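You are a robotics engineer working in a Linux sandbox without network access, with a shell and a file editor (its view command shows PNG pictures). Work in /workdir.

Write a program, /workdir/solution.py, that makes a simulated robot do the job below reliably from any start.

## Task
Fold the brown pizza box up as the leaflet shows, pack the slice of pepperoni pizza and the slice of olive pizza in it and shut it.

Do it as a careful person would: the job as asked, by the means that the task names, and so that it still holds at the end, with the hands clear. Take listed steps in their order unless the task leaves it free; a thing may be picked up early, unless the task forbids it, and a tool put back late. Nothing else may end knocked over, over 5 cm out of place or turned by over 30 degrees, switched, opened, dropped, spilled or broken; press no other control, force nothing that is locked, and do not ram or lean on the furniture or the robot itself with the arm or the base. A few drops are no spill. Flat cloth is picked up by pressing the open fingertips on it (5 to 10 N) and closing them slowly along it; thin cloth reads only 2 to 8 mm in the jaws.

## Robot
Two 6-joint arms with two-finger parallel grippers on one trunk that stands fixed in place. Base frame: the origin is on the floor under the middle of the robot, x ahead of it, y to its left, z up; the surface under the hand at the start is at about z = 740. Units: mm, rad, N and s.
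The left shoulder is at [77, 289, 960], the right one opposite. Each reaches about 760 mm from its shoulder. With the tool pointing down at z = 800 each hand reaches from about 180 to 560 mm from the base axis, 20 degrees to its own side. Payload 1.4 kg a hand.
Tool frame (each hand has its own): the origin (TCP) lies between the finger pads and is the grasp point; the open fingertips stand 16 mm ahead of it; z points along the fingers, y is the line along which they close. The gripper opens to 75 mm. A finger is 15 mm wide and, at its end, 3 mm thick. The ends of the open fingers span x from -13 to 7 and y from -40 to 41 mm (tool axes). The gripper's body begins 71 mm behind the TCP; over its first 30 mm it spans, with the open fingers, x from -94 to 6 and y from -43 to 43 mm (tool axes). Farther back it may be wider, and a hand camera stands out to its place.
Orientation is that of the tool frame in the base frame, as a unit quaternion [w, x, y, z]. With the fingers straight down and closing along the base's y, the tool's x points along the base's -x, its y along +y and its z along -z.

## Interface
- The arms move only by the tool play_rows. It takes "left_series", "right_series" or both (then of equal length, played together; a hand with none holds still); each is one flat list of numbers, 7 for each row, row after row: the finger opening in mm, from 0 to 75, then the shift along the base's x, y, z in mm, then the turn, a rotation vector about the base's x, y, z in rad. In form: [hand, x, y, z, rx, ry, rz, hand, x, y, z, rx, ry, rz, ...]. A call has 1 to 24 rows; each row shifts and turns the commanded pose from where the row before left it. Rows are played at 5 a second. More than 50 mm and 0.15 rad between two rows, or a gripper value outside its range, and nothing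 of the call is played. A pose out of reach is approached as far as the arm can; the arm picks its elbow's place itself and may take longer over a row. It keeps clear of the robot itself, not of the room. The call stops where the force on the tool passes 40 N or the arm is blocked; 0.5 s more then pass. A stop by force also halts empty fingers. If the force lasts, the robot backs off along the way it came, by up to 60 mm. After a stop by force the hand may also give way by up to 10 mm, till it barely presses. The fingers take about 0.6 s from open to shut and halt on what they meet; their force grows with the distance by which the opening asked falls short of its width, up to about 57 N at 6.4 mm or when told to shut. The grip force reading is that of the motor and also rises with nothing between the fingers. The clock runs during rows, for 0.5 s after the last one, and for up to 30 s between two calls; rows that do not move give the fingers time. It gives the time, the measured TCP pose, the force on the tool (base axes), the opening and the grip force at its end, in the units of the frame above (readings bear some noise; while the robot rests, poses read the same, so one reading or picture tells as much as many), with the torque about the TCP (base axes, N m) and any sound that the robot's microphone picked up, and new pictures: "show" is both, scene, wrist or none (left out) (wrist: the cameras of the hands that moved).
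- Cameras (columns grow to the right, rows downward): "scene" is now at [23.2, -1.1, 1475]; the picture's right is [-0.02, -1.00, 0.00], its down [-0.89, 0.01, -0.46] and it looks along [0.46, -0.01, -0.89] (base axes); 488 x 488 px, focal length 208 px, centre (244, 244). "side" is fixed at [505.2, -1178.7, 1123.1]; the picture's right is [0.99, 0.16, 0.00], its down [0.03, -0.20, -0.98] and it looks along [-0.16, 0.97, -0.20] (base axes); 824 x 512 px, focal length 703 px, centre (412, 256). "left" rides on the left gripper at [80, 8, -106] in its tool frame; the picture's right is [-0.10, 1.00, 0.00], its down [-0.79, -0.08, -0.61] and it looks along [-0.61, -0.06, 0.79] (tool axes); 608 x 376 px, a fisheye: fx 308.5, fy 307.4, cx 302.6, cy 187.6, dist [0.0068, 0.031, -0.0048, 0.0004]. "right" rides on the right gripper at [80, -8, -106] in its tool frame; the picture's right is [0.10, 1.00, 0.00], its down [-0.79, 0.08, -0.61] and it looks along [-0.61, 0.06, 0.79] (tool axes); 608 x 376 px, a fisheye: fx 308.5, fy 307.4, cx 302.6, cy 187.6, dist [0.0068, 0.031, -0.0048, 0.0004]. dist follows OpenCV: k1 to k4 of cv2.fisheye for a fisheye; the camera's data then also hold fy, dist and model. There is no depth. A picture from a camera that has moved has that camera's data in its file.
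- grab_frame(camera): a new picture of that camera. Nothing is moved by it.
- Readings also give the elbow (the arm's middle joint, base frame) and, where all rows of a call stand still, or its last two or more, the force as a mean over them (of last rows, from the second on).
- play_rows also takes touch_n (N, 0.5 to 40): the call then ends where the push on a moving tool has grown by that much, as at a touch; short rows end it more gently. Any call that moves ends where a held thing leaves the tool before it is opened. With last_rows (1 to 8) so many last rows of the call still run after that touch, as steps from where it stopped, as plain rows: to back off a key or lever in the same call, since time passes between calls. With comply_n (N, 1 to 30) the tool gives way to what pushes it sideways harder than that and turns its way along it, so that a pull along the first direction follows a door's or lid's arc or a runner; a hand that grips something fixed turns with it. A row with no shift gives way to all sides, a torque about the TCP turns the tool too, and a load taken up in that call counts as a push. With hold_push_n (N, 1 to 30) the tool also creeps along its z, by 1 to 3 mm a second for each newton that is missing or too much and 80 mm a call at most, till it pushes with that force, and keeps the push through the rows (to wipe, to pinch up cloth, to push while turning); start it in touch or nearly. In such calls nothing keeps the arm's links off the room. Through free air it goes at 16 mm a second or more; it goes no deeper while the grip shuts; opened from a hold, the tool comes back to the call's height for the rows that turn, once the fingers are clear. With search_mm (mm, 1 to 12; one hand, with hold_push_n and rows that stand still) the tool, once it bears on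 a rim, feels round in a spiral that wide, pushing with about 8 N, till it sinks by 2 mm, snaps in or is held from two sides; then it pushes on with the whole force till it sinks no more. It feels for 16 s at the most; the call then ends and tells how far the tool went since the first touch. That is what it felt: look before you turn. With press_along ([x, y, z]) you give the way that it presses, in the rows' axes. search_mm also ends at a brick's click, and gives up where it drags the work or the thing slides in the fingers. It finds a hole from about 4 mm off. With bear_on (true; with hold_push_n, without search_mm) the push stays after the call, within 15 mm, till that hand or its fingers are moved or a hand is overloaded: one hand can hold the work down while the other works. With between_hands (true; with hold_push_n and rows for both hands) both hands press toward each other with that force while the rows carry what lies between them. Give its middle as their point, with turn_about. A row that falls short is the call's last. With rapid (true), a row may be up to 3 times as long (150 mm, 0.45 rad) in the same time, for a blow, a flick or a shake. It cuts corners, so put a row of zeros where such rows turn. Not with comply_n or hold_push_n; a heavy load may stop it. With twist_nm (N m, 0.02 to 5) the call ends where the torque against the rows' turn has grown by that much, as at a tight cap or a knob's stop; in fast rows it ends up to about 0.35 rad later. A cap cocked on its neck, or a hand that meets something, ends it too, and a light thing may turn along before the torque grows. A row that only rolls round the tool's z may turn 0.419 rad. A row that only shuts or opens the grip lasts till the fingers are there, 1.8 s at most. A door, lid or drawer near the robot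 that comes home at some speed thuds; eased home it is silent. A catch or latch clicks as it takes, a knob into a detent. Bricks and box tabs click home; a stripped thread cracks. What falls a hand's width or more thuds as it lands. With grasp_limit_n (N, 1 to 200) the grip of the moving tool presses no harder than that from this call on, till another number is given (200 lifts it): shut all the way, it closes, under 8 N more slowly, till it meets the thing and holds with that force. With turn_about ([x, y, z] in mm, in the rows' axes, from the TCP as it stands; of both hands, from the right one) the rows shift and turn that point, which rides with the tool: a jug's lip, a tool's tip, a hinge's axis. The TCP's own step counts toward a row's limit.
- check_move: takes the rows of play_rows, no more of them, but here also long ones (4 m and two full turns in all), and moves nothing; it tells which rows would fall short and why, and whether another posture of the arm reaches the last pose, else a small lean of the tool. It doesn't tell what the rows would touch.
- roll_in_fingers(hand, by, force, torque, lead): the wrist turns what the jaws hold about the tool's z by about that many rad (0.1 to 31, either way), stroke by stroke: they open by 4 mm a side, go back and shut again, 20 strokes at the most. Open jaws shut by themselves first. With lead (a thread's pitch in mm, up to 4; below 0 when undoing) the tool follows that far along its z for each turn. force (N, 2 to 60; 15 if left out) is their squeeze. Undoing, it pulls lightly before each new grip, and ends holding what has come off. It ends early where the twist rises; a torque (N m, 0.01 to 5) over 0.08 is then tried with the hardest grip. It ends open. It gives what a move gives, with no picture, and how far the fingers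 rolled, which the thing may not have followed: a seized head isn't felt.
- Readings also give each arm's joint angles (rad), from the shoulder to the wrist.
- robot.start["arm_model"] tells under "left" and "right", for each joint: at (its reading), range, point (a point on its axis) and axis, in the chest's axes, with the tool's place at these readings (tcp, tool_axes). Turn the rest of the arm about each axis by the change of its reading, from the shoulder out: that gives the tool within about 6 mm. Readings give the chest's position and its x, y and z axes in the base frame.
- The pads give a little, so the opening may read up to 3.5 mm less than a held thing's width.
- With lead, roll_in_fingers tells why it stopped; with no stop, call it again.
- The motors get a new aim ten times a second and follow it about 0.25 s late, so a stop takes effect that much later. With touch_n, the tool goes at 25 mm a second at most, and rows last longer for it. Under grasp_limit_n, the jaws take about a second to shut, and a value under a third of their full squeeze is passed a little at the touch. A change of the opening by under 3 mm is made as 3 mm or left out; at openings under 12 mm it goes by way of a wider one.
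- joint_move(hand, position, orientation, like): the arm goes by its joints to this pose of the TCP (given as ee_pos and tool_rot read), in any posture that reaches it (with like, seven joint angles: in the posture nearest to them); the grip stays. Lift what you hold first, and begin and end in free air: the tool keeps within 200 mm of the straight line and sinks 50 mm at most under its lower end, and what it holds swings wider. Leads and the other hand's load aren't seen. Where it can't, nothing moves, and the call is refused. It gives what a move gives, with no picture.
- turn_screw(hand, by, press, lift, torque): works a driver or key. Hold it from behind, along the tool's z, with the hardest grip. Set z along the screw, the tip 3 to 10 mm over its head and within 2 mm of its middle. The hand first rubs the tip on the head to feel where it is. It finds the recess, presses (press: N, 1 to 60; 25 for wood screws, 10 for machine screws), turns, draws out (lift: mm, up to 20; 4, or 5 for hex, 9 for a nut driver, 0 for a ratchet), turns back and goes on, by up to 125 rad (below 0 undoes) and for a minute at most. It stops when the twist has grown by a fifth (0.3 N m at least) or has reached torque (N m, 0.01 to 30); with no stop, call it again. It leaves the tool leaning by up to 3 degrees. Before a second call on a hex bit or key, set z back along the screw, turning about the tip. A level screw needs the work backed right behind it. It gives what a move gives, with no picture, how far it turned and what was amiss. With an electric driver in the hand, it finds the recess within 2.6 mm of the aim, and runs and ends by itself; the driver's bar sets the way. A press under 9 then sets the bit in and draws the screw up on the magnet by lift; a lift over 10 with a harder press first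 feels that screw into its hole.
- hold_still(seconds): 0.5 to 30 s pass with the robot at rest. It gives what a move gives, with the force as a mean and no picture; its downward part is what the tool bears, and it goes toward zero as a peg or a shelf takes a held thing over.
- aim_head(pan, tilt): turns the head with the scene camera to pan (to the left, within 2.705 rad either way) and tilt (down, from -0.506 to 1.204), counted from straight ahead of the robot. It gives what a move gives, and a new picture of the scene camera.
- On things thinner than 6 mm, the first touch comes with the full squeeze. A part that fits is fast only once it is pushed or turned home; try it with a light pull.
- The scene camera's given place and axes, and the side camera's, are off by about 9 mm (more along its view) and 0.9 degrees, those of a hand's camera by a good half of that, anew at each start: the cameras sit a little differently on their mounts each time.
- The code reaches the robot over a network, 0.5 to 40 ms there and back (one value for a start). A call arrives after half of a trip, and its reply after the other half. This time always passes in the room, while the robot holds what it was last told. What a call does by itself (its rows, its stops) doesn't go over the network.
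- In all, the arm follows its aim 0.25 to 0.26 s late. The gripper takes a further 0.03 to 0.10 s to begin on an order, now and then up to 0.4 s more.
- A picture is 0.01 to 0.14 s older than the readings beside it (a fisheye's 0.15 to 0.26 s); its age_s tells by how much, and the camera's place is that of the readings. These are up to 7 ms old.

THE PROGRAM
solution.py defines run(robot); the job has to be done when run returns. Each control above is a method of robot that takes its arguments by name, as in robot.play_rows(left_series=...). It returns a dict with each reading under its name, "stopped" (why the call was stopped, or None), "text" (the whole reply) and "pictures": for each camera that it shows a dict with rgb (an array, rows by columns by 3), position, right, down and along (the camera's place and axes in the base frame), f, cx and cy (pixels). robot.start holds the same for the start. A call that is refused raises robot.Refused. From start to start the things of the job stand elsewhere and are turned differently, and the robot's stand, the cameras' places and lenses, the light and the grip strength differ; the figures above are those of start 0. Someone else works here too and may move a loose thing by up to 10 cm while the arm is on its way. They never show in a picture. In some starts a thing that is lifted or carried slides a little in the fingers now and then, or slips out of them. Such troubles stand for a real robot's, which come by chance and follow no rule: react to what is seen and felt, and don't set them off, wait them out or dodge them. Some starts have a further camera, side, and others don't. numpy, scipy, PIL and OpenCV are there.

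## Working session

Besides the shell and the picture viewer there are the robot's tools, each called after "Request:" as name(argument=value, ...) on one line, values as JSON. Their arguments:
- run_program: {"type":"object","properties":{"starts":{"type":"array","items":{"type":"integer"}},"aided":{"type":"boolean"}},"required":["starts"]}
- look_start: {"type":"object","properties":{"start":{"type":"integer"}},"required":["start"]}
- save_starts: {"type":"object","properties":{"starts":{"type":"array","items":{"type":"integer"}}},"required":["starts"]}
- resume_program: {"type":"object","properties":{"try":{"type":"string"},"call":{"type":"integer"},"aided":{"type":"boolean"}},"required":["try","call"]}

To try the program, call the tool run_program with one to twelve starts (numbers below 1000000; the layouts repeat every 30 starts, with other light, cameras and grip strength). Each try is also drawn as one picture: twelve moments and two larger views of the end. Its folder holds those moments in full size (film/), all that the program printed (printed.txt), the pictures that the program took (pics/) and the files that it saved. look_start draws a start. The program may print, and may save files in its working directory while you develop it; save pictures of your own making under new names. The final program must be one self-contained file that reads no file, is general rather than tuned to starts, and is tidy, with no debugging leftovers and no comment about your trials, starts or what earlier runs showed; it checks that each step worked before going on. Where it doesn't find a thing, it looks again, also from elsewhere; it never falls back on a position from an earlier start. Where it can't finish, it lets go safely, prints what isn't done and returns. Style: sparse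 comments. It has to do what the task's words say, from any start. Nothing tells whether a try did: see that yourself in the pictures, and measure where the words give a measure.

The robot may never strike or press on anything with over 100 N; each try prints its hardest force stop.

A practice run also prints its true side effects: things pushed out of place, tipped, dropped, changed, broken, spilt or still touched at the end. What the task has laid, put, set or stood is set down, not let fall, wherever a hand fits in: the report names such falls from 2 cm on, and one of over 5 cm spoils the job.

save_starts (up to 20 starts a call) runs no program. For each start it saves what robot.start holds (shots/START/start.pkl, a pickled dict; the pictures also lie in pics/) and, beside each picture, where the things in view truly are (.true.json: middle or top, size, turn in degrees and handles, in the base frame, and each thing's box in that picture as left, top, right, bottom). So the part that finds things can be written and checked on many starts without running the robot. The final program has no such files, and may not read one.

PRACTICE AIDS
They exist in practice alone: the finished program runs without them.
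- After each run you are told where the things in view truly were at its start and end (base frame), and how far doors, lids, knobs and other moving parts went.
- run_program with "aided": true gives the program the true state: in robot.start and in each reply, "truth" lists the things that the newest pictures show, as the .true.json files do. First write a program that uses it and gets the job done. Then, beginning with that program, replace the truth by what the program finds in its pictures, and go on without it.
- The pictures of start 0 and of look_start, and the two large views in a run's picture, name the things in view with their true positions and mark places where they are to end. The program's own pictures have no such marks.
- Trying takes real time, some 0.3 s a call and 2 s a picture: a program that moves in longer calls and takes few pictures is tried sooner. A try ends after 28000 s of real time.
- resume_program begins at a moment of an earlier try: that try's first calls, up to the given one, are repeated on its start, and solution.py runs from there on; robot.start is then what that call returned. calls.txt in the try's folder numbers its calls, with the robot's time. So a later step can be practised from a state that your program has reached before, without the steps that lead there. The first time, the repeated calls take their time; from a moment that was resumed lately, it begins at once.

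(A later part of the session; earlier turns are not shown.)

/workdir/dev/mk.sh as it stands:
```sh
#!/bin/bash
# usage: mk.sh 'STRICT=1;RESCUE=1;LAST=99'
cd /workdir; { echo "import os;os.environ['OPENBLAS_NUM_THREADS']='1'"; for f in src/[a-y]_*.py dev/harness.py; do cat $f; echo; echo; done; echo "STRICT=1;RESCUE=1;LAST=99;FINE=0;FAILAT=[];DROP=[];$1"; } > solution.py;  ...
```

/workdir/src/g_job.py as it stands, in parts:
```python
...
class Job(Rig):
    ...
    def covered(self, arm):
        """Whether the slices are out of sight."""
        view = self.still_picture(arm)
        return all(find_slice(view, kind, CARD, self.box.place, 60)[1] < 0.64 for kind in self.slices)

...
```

```bash
cd /workdir && mkdir -p old/v7 && cp src/*.py old/v7/
dev/mk.sh 'STRICT=0;RESCUE=0'; export OMP_NUM_THREADS=1; (python3 dev/dry.py 0 2 4 6 8 10 12 14 16 18 20 22 24 26 28 > /tmp/d0.txt 2>&1 &  python3 dev/dry.py 1 3 5 7 9 11 13 15 17 19 21 23 25 27 29 > /tmp/d1.txt 2>&1; wait); cut -c1-150 /tmp/d0.txt /tmp/d1.txt | tail -40
```

```text
Still running in the background as job /tmp/bash_jobs.1000/5142f387d965 (pid 6314).
```

```bash
cut -c1-110 /tmp/d0.txt /tmp/d1.txt | tail -40
```

```text
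0 ok 567 4594 [1, 3, 4, 6, 7, 11, 13, 14, 'r0/0/-4', 14, 'r180/-8/4', 15] 48
2 ok 521 4463 [1, 3, 4, 5, 6, 11, 'r180/16/4', 'rake', 'r0/24/-4'] 36
4 ok 538 4512 [2, 3, 5, 6, 7, 14, 'r0/0/-4', 14, 'r180/-8/4'] 41
6 ok 546 4583 [1, 2, 3, 4, 6, 7, 11, 14, 'r0/8/4', 14, 'r180/8/-4'] 40
8 ok 544 4443 [1, 1, 2, 3, 4, 6, 7, 14, 'r0/0/-4', 14, 'r180/16/-4', 15] 46
10 ok 511 4376 [1, 4, 5, 6, 14, 'r0/8/4', 14, 'r180/16/-4'] 34
12 ok 564 4610 [1, 1, 2, 3, 6, 7, 10, 11, 14, 'r0/-8/-4', 14, 'r0/-8/0'] 36
14 ok 539 4349 [1, 2, 3, 6, 7, 10, 11, 'l0/0/0', 14, 'r180/8/4'] 35
16 ok 544 4539 [2, 3, 4, 6, 13, 14, 'r0/-8/0', 'rake', 14, 'r180/-8/0', 15] 39
18 ok 538 4551 [1, 1, 2, 3, 4, 6, 11, 13, 'r0/16/4', 'rake', 14, 'r0/-8/4'] 36
20 ok 528 4291 [2, 3, 4, 6, 7, 11, 14, 'r0/16/-4', 14, 'r180/8/4'] 39
22 ok 481 4086 [1, 3, 4, 6, 'r0/0/0', 'r180/8/-8'] 34
24 ok 536 4449 [1, 2, 3, 4, 6, 7, 14, 'r0/8/0', 14, 'r180/8/-4'] 37
26 ok 514 4373 [1, 5, 6, 7, 14, 'r0/0/-4', 14, 'r180/16/-4'] 31
28 ok 532 4407 [2, 3, 6, 7, 11, 13, 14, 'r0/8/4', 14, 'r0/0/-4'] 35
1 ok 502 4211 [2, 3, 6, 14, 'r180/0/4', 14, 'r0/8/-4'] 27
3 ok 567 4703 [1, 2, 3, 4, 6, 7, 10, 11, 13, 'l0/0/0', 14, 'r180/8/4'] 47
5 ok 497 4198 [1, 2, 3, 5, 'r0/24/4', 14, 'r180/0/4'] 32
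7 ok 544 4529 [1, 2, 3, 4, 14, 'r0/-8/-4', 14, 'r180/-8/4', 15] 47
9 ok 573 4580 [1, 2, 3, 4, 6, 7, 11, 13, 14, 'r0/0/-4', 14, 'r180/16/-4', 15] 59
11 ok 530 4386 [2, 3, 4, 6, 7, 14, 'r0/-8/-4', 14, 'r180/16/-4', 15] 50
13 ok 521 4281 [3, 4, 6, 7, 11, 14, 'r0/0/-4', 14, 'r180/16/-4'] 36
15 ok 571 4635 [1, 2, 3, 4, 6, 7, 10, 11, 13, 14, 'r0/0/-4', 14, 'r0/-8/0'] 42
17 ok 578 4627 [1, 2, 3, 4, 6, 7, 10, 11, 13, 14, 'r0/0/-4', 14, 'r180/-8/4', 15] 42
19 ok 569 4657 [1, 2, 3, 4, 6, 7, 10, 11, 13, 14, 'r0/8/4', 14, 'r180/24/0', 15] 47
21 ok 551 4616 [1, 2, 4, 5, 6, 7, 10, 14, 'r0/0/-4', 14, 'r180/16/-4', 15] 37
23 ok 538 4502 [1, 2, 3, 4, 6, 7, 14, 'r0/0/-4', 14, 'r0/-8/0'] 40
25 ok 520 4322 [2, 3, 4, 6, 7, 11, 'r0/8/4', 14, 'r180/16/4'] 40
27 ok 504 4290 [1, 3, 4, 6, 'r0/8/4', 'rake', 14, 'r0/0/-4'] 36
29 ok 506 4153 [3, 6, 7, 14, 'r0/8/4', 14, 'r180/8/-4'] 30
```

```bash
cd /workdir && ls && wc -l src/*.py && cat dev/mk.sh && cat dev/sum.sh
```

```text
dev
exp
old
pics
runs
shots
solution.py
src
start0
   281 src/a_geo.py
   156 src/b_arm.py
   192 src/c_find.py
   391 src/c_track.py
   207 src/d_rig.py
   422 src/e_moves.py
   144 src/f_plan.py
   843 src/g_job.py
    10 src/z_run.py
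  2646 total
#!/bin/bash
# usage: mk.sh 'STRICT=1;RESCUE=1;LAST=99'
cd /workdir; { echo "import os;os.environ['OPENBLAS_NUM_THREADS']='1'"; for f in src/[a-y]_*.py dev/harness.py; do cat $f; echo; echo; done; echo "STRICT=1;RESCUE=1;LAST=99;FINE=0;FAILAT=[];DROP=[];$1"; } > solution.py; python3 -c "import solution"
#!/bin/bash
for r in /workdir/runs/$1*; do echo "== $(basename $r) $(grep '^STEP' $r/log.txt | awk '{printf "%s:%s ", $2, $4}')"; grep '^!\|^END\|^FINAL' $r/log.txt | sed 's/<run_path>.//; s/(the readings are.*\[/[/; s/(the readings are.*//; s/; the commanded pose.*//; s/the force on the tool passed its limit/F/; s/stopped in row/row/; s/.achieve:[0-9]*., //' | grep -v "FAILED Failed: row" | cut -c1-${2:-130} | awk -v n=${3:-12} '{a[NR]=$0} END{for(i=1;i<=NR;i++) if(i<=n-2||i>NR-2) print a[i]}'; done
```

```bash
cd /workdir && dev/mk.sh 'STRICT=0;RESCUE=0' && tail -3 solution.py && cat dev/harness.py
```

```text
STRICT=1;RESCUE=1;LAST=99;FINE=0;FAILAT=[];DROP=[];STRICT=0;RESCUE=0
import pickle,time,os,builtins,traceback
np.set_printoptions(precision=1,suppress=True,linewidth=200)
def print(*a,**k):
    with open('log.txt','a') as f: builtins.print(*a,file=f)
TN={'front':'front wall','top':'wall top','inner':'inner wall','back':'back wall','lid':'lid','flap':'lid flap'}
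for _s,_n in((1,'right'),(-1,'left')):
    TN.update({('side',_s):_n+' side',('front ear',_s):_n+' front ear',('back ear',_s):_n+' back ear',('wing',_s):_n+' lid wing'})
def short(n): return n if isinstance(n,str) else ''.join(w[0] for w in n[0].split())+('+' if n[1]>0 else '-')
class Abort(Exception): pass
class Spy:
    KNOWN=('stopped','text','clock','truth','pictures','taken','chest','head pan','left_','right_','left joints allow','right joints allow','stops so far')
    def __init__(s,robot,n=0):
        s.r=robot;s.start=robot.start;s.Refused=robot.Refused;s.n=n;s.A={};s.job=None;s.note(robot.start)
    def note(s,r):
        s.clock=r.get('clock',0);s.last=r;s.T={t['name']:t for t in r.get('truth',[])}
        s.live={h:s.T['brown pizza box '+TN[h]]['now'] for h in HINGES if 'brown pizza box '+TN[h] in s.T}
        ch={h:v for h,v in s.live.items() if abs(v-s.A.get(h,0))>1.5};s.A.update(ch);return ch
    def place(s):
        b=s.T.get('brown pizza box')
        if not b: return None
        a=[(np.array(s.T['brown pizza box '+TN[h]]['pivot'][:2]),PANELS[h][1][:2]) for h in('front','back',('side',1),('side',-1)) if h in s.live]+[(np.array(b['centre'][:2]),np.zeros(2))]
        return least_squares(lambda x:np.r_[np.concatenate([x[:2]+turn(Z,x[2])[:2,:2]@q-p for p,q in a]),deg(x[2])-b['yaw']],[*b['centre'][:2],rad(b['yaw'])]).x
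    def __getattr__(s,name):
        f=getattr(s.r,name)
        def g(**kw):
            try: r=f(**kw)
            except s.Refused as e:
                print('! refused',name,e);raise
            s.n+=1;ch=s.note(r)
            if r.get('stopped'): print(f'! {s.n}',r['stopped'][:110])
            for k in r:
                if not k.startswith(s.KNOWN): print(f'! {s.n}',k,str(r[k])[:120])
            if name=='play_rows' and s.job:
                st=[x for x in traceback.extract_stack()[:-1] if x.name not in('play','slice_picture','settle','visit','look','glance','viewpoint','insist','still_picture','box_picture')][-1];b=s.T.get('brown pizza box',{});B=turn(Z,s.job.box.x[2]);o=''
                for a in s.job.arms.values():
                    a.read(r)
                    if a.side+'_series' in kw: o+=f" {a.side[0]}{np.round((a.pose()[0]-vec(*s.job.box.x[:2],741.4))@B)} lag{a.lag()@B} w{a.width} g{r.get(a.side+'_grip_force')} F{np.round(a.force@B)}"
                print(f'    {s.n} {st.name}:{st.lineno}{re.sub(r"  +"," ",o)} |',' '.join(f'{short(h)}={v:.0f}' for h,v in ch.items()) if st.name not in('seat_tabs',) else ' '.join(f'{s.live.get(h,-1):.1f}' for h in(*FRONT,*SIDES,*FRONT_EARS))+' tab%.2f/%.2f'%tuple(sum(l*upward(a,-1) for l,a in zip((48.2,6.8,49.2),np.cumsum([s.live.get(h,0) for h in FRONT])))[1:]),*map(int,b.get('centre',[])),b.get('yaw'),b.get('tilt'))
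            if STRICT and ('held thing' not in (r.get('stopped') or 'held thing') or any('out of reach' in k for k in r)): raise Abort('stop')
            return r
        return g
class Dev(Job):
    offset=None
    def play(s,**k):
        while FINE and traceback.extract_stack()[-2].name==FINE and any(len(a.rows)>2 for a in s.arms.values()):
            rest={a:a.rows[2:] for a in s.arms.values()}
            for a in rest: del a.rows[2:]
            super().play(**k)
            for a in rest: a.rows=rest[a]
        super().play(**k)
        if FAILAT and s.robot.n>=FAILAT[0]:
            del FAILAT[0]
            for a in s.arms.values(): s.take_up(a);a.forget_plan()
            raise Failed('injected')
    def picture(s,camera):
        v=super().picture(camera);r=s.robot;os.makedirs('v',exist_ok=True);pic=dict(r.last['pictures'][camera]);cv2.imwrite(f'v/{r.n:04d}_{camera}.jpg',pic.pop('rgb')[...,::-1],[1,97,cv2.IMWRITE_JPEG_SAMPLING_FACTOR,0x111111])
        v.rec=dict(n=r.n,cam=camera,pic=pic,x=s.box.x.copy(),cov=s.box.cov.astype('f8'),arms={k:(a.q,a.drift,a.width) for k,a in s.arms.items()},live=r.live,A=dict(r.A),place=r.place(),offset=s.offset,board=s.board,T={k:t for k,t in r.T.items() if 'pizza box ' not in k or 'leaflet' in k},by=[x.name for x in traceback.extract_stack()[-7:-1] if x.name not in('glance','still_picture')],hinges=None)
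        pickle.dump(v.rec,open(f'v/{r.n:04d}.pkl','wb'));return v
    def track(s,view,hinges=(),held=False):
        view.rec.update(hinges=hinges,held=held,fixed=set(s.box.fixed));pickle.dump(view.rec,open(f'v/{view.rec["n"]:04d}.pkl','wb'))
        w=s.box.locate(view,hinges,held);ok=w>0.3;r=s.robot;o=f'  L{r.n} {view.name[0]} {"ok" if ok else "NO"}{w:.2f}';t=r.place();bad=False
        if t is not None and s.offset is not None:
            e=(s.box.place-t-s.offset)*vec(1,1,57.3);o+=f' e{e}'
            if np.abs(e*vec(1,1,2)).max()>7:
                bad=True
                if RESCUE: s.box.adopt(np.r_[t+s.offset,s.box.folds,view.rec['x'][17:]],s.box.cov)
        for h,v in r.live.items():
            d=s.box.angle(h)-v
            if h in hinges or abs(d)>4: o+=f' {short(h)}={v:.0f}{d:+.0f}'
            if abs(d)>4:
                bad|=abs(d)>9
                if RESCUE: s.box.expect(h,v,1.5)
        print(o,'BAD' if bad else '');return ok or RESCUE
    def turned_out(s,arm,hoped,*feared):
        real=s.box.recognise;r=s.robot
        def spied(view,states,h):
            view.rec.update(states=states,fixed=set(s.box.fixed));pickle.dump(view.rec,open(f'v/{view.rec["n"]:04d}.pkl','wb'))
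            st=real(view,states,h);t=r.place()
            print(f'  L{r.n} recognise',None if st is None else states.index(st),'' if t is None or s.offset is None else (s.box.place-t-s.offset)*vec(1,1,57.3),*[f'{short(h)}={s.box.angle(h):.0f}/{r.A.get(h,0):.0f}' for h in hoped]);return st
        s.box.recognise=spied
        try: return super().turned_out(arm,hoped,*feared)
        finally: del s.box.recognise
    def seat_tabs(s,arm,way):
        s.extra=(arm.side,vars(way));save(s,7.5);super().seat_tabs(arm,way)
    def lay(s,arm,way,place):
        if DROP and DROP.pop(0):
            s.move(arm,way.pose(66,0),place,step=12);s.play();arm.load=None;arm.grip(arm.width+12);s.play();arm.load=way,place;arm.grip(0,15);s.play();raise Failed('test drop')
        super().lay(arm,way,place)
    def true_slice(s,kind):
        t=s.robot.T.get(f'slice of {kind} pizza')
        if kind==UPTURNED: t=next((dict(t,yaw=t['yaw']+180) for k,t in s.robot.T.items() if 'slice' in k and t['tilt']>150),None)
        if t is None or s.offset is None: return None
        p=vec(*t['centre'][:2],0)-vec(*s.origin[:2],0);return vec(*(turn(Z,s.offset[2])@p)[:2]+s.origin[:2]+s.offset[:2],rad(t['yaw'])+s.offset[2])
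    def survey(s):
        ok=super().survey();print('  survey',ok);r=s.robot;t=r.place()
        if t is not None: s.origin=t;s.offset=s.box.place-t;print('  offset',s.offset*vec(1,1,57.3))
        print('  box',s.box.place*vec(1,1,57.3),'board',s.board*vec(1,1,57.3),'leaflet',s.things[0][0],'edge',s.edge[0][0].round(),s.edge[1]);return ok
    def prepare(s,*a,**k):
        t=time.process_time();o=super().prepare(*a,**k);n=len(o)//2
        print('  plan',s.box.place*vec(1,1,57.3),*[f'{x.side[0]}:{type(w).__name__}'+','.join(f'{k[:3]}{np.round(v)}' for k,v in vars(w).items() if k in('offset','flip','pitch','along','lean','heading','twist','grip','berth','cost')) for x,w in zip(o[:n],o[n:])],f'{time.process_time()-t:.0f}s');return o
    def carry(s,arm,way,path):
        print('  carry',arm.side[0],getattr(way,'wall','drag'),path[0]*vec(1,1,57.3),path[-1]*vec(1,1,57.3));super().carry(arm,way,path)
    def report(s,e):
        s.planner.caution=0 if isinstance(e,OutOfReach) else min(s.planner.caution+5,12)
        print('!',s.robot.n,'FAILED',str(e)[:50],*[f'{x.name}:{x.lineno}' for x in traceback.extract_tb(e.__traceback__)][1:])
        if STRICT: raise Abort('failed')
    def check_surroundings(s,views):
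        old=s.board,s.leaflet;super().check_surroundings(views)
        for n,a,b in zip(('board','leaflet'),old,(s.board,s.leaflet)):
            if a is not None and a is not b: print('!',s.robot.n,'MOVED',n,a,b)
def flat(o): return {k:v for k,v in vars(o).items() if k not in('robot','arms','left','right','box','chain','planner')}
uid=time.time()
def save(job,i):
    spy=job.robot;r=spy.last;name=f'ck{i}' if i%1==0 else f'ck{i}_{spy.n}'
    pickle.dump((tuple(r['left_joint angles'])+tuple(r['right_joint angles'])+(r['clock'],),uid,name),open(name+'.key','wb'))
    pickle.dump((spy.n,i,dict(spy.start,pictures={k:dict(p,rgb=p['rgb'][:2,:2]) for k,p in spy.start['pictures'].items()}),spy.A,[flat(o) for o in(job,job.left,job.right,job.box)]),open(name+'.pkl','wb'))
def run(robot):
    spy=Spy(robot);first=0;key=tuple(robot.start['left_joint angles'])+tuple(robot.start['right_joint angles'])+(robot.start['clock'],)
    if robot.start['clock']>1:
        import glob
        C=[pickle.load(open(f,'rb')) for f in glob.glob('/workdir/runs/*/ck*.key')];_,run_,k=min((np.abs(np.array(c[0])-key).sum(),c[1],c[2]) for c in C)
        f=[f for f in glob.glob('/workdir/runs/*/ck*.key') if pickle.load(open(f,'rb'))[1:]==(run_,k)][0]
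        if 'FROM' in globals(): f='/workdir/runs/%s.key'%FROM[2]
        spy.n,first,spy.start,spy.A,D=pickle.load(open(f[:-3]+'pkl','rb'));job=Dev(spy);print('RESUMED',f)
        for o,d in zip((job,job.left,job.right,job.box),D): vars(o).update(d)
        job.things=[leaflet_block(job.leaflet),*board_blocks(job.board)]
        if 'FROM' in globals():
            rec=pickle.load(open('/workdir/runs/%s/v/%04d.pkl'%FROM[:2],'rb'));job.box.adopt(rec['x'],rec['cov']);spy.n=FROM[1];spy.A=rec['A'];vars(job).update(FROM[3])
            for a in job.arms.values(): a.read(robot.start);a.opening=a.width;job.take_up(a);a.forget_plan()
    else: job=Dev(spy)
    real=find_slice
    def spied(view,kind,floor,*a):
        p,m=real(view,kind,floor,*a);t=job.true_slice(kind);e=None if t is None else vec(*(p-t)[:2],deg(wrap(p[2]-t[2])));print(f'  S{spy.n}',kind,p*vec(1,1,57.3),f'{m:.2f}',e)
        return (t,1) if RESCUE and t is not None and np.abs(e).max()>14 else (p,m)
    globals()['find_slice']=spied
    real2=gauge_slice
    def spied2(view,kind,place,floor,sq):
        p,m=real2(view,kind,place,floor,sq);t=job.true_slice(kind);T=spy.T.get(f'slice of {kind} pizza',{})
        view.rec.update(gauge=(kind,place,floor));pickle.dump(view.rec,open(f'v/{view.rec["n"]:04d}.pkl','wb'))
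        print(f'  G{spy.n}',kind,f'{m:.2f} sq{sq} floor {floor:.0f} moved',within(place,p)*vec(1,1,57.3),'err',None if t is None else vec(*(p-t)[:2],deg(wrap(p[2]-t[2]))),T.get('centre',[0,0,749])[2]-749,T.get('tilt'));return p,m
    globals()['gauge_slice']=spied2
    spy.job=job
    try:
        if 'exp' in globals(): return exp(job)
        for i,step in enumerate(job.steps()):
            if i<first: continue
            if i>=LAST: break
            if i>first:
                job.left.wait(1);job.play();save(job,i)
            print(f'STEP {i} call {spy.n} {spy.clock:.0f}s cpu{time.process_time():.0f}',step[0])
            if not job.achieve(*step[1:]): raise Failed(step[0])
        job.finish()
        print('END done',spy.n,spy.clock)
    except Exception as e:
        print('END',spy.n,repr(e),[f'{x.name}:{x.lineno}' for x in traceback.extract_tb(e.__traceback__)][1:])
        if not STRICT: job.finish()
    spy.grab_frame(camera='scene');print('FINAL',' '.join(f'{short(h)}={v:.0f}' for h,v in {**spy.A,**spy.live}.items()))
```

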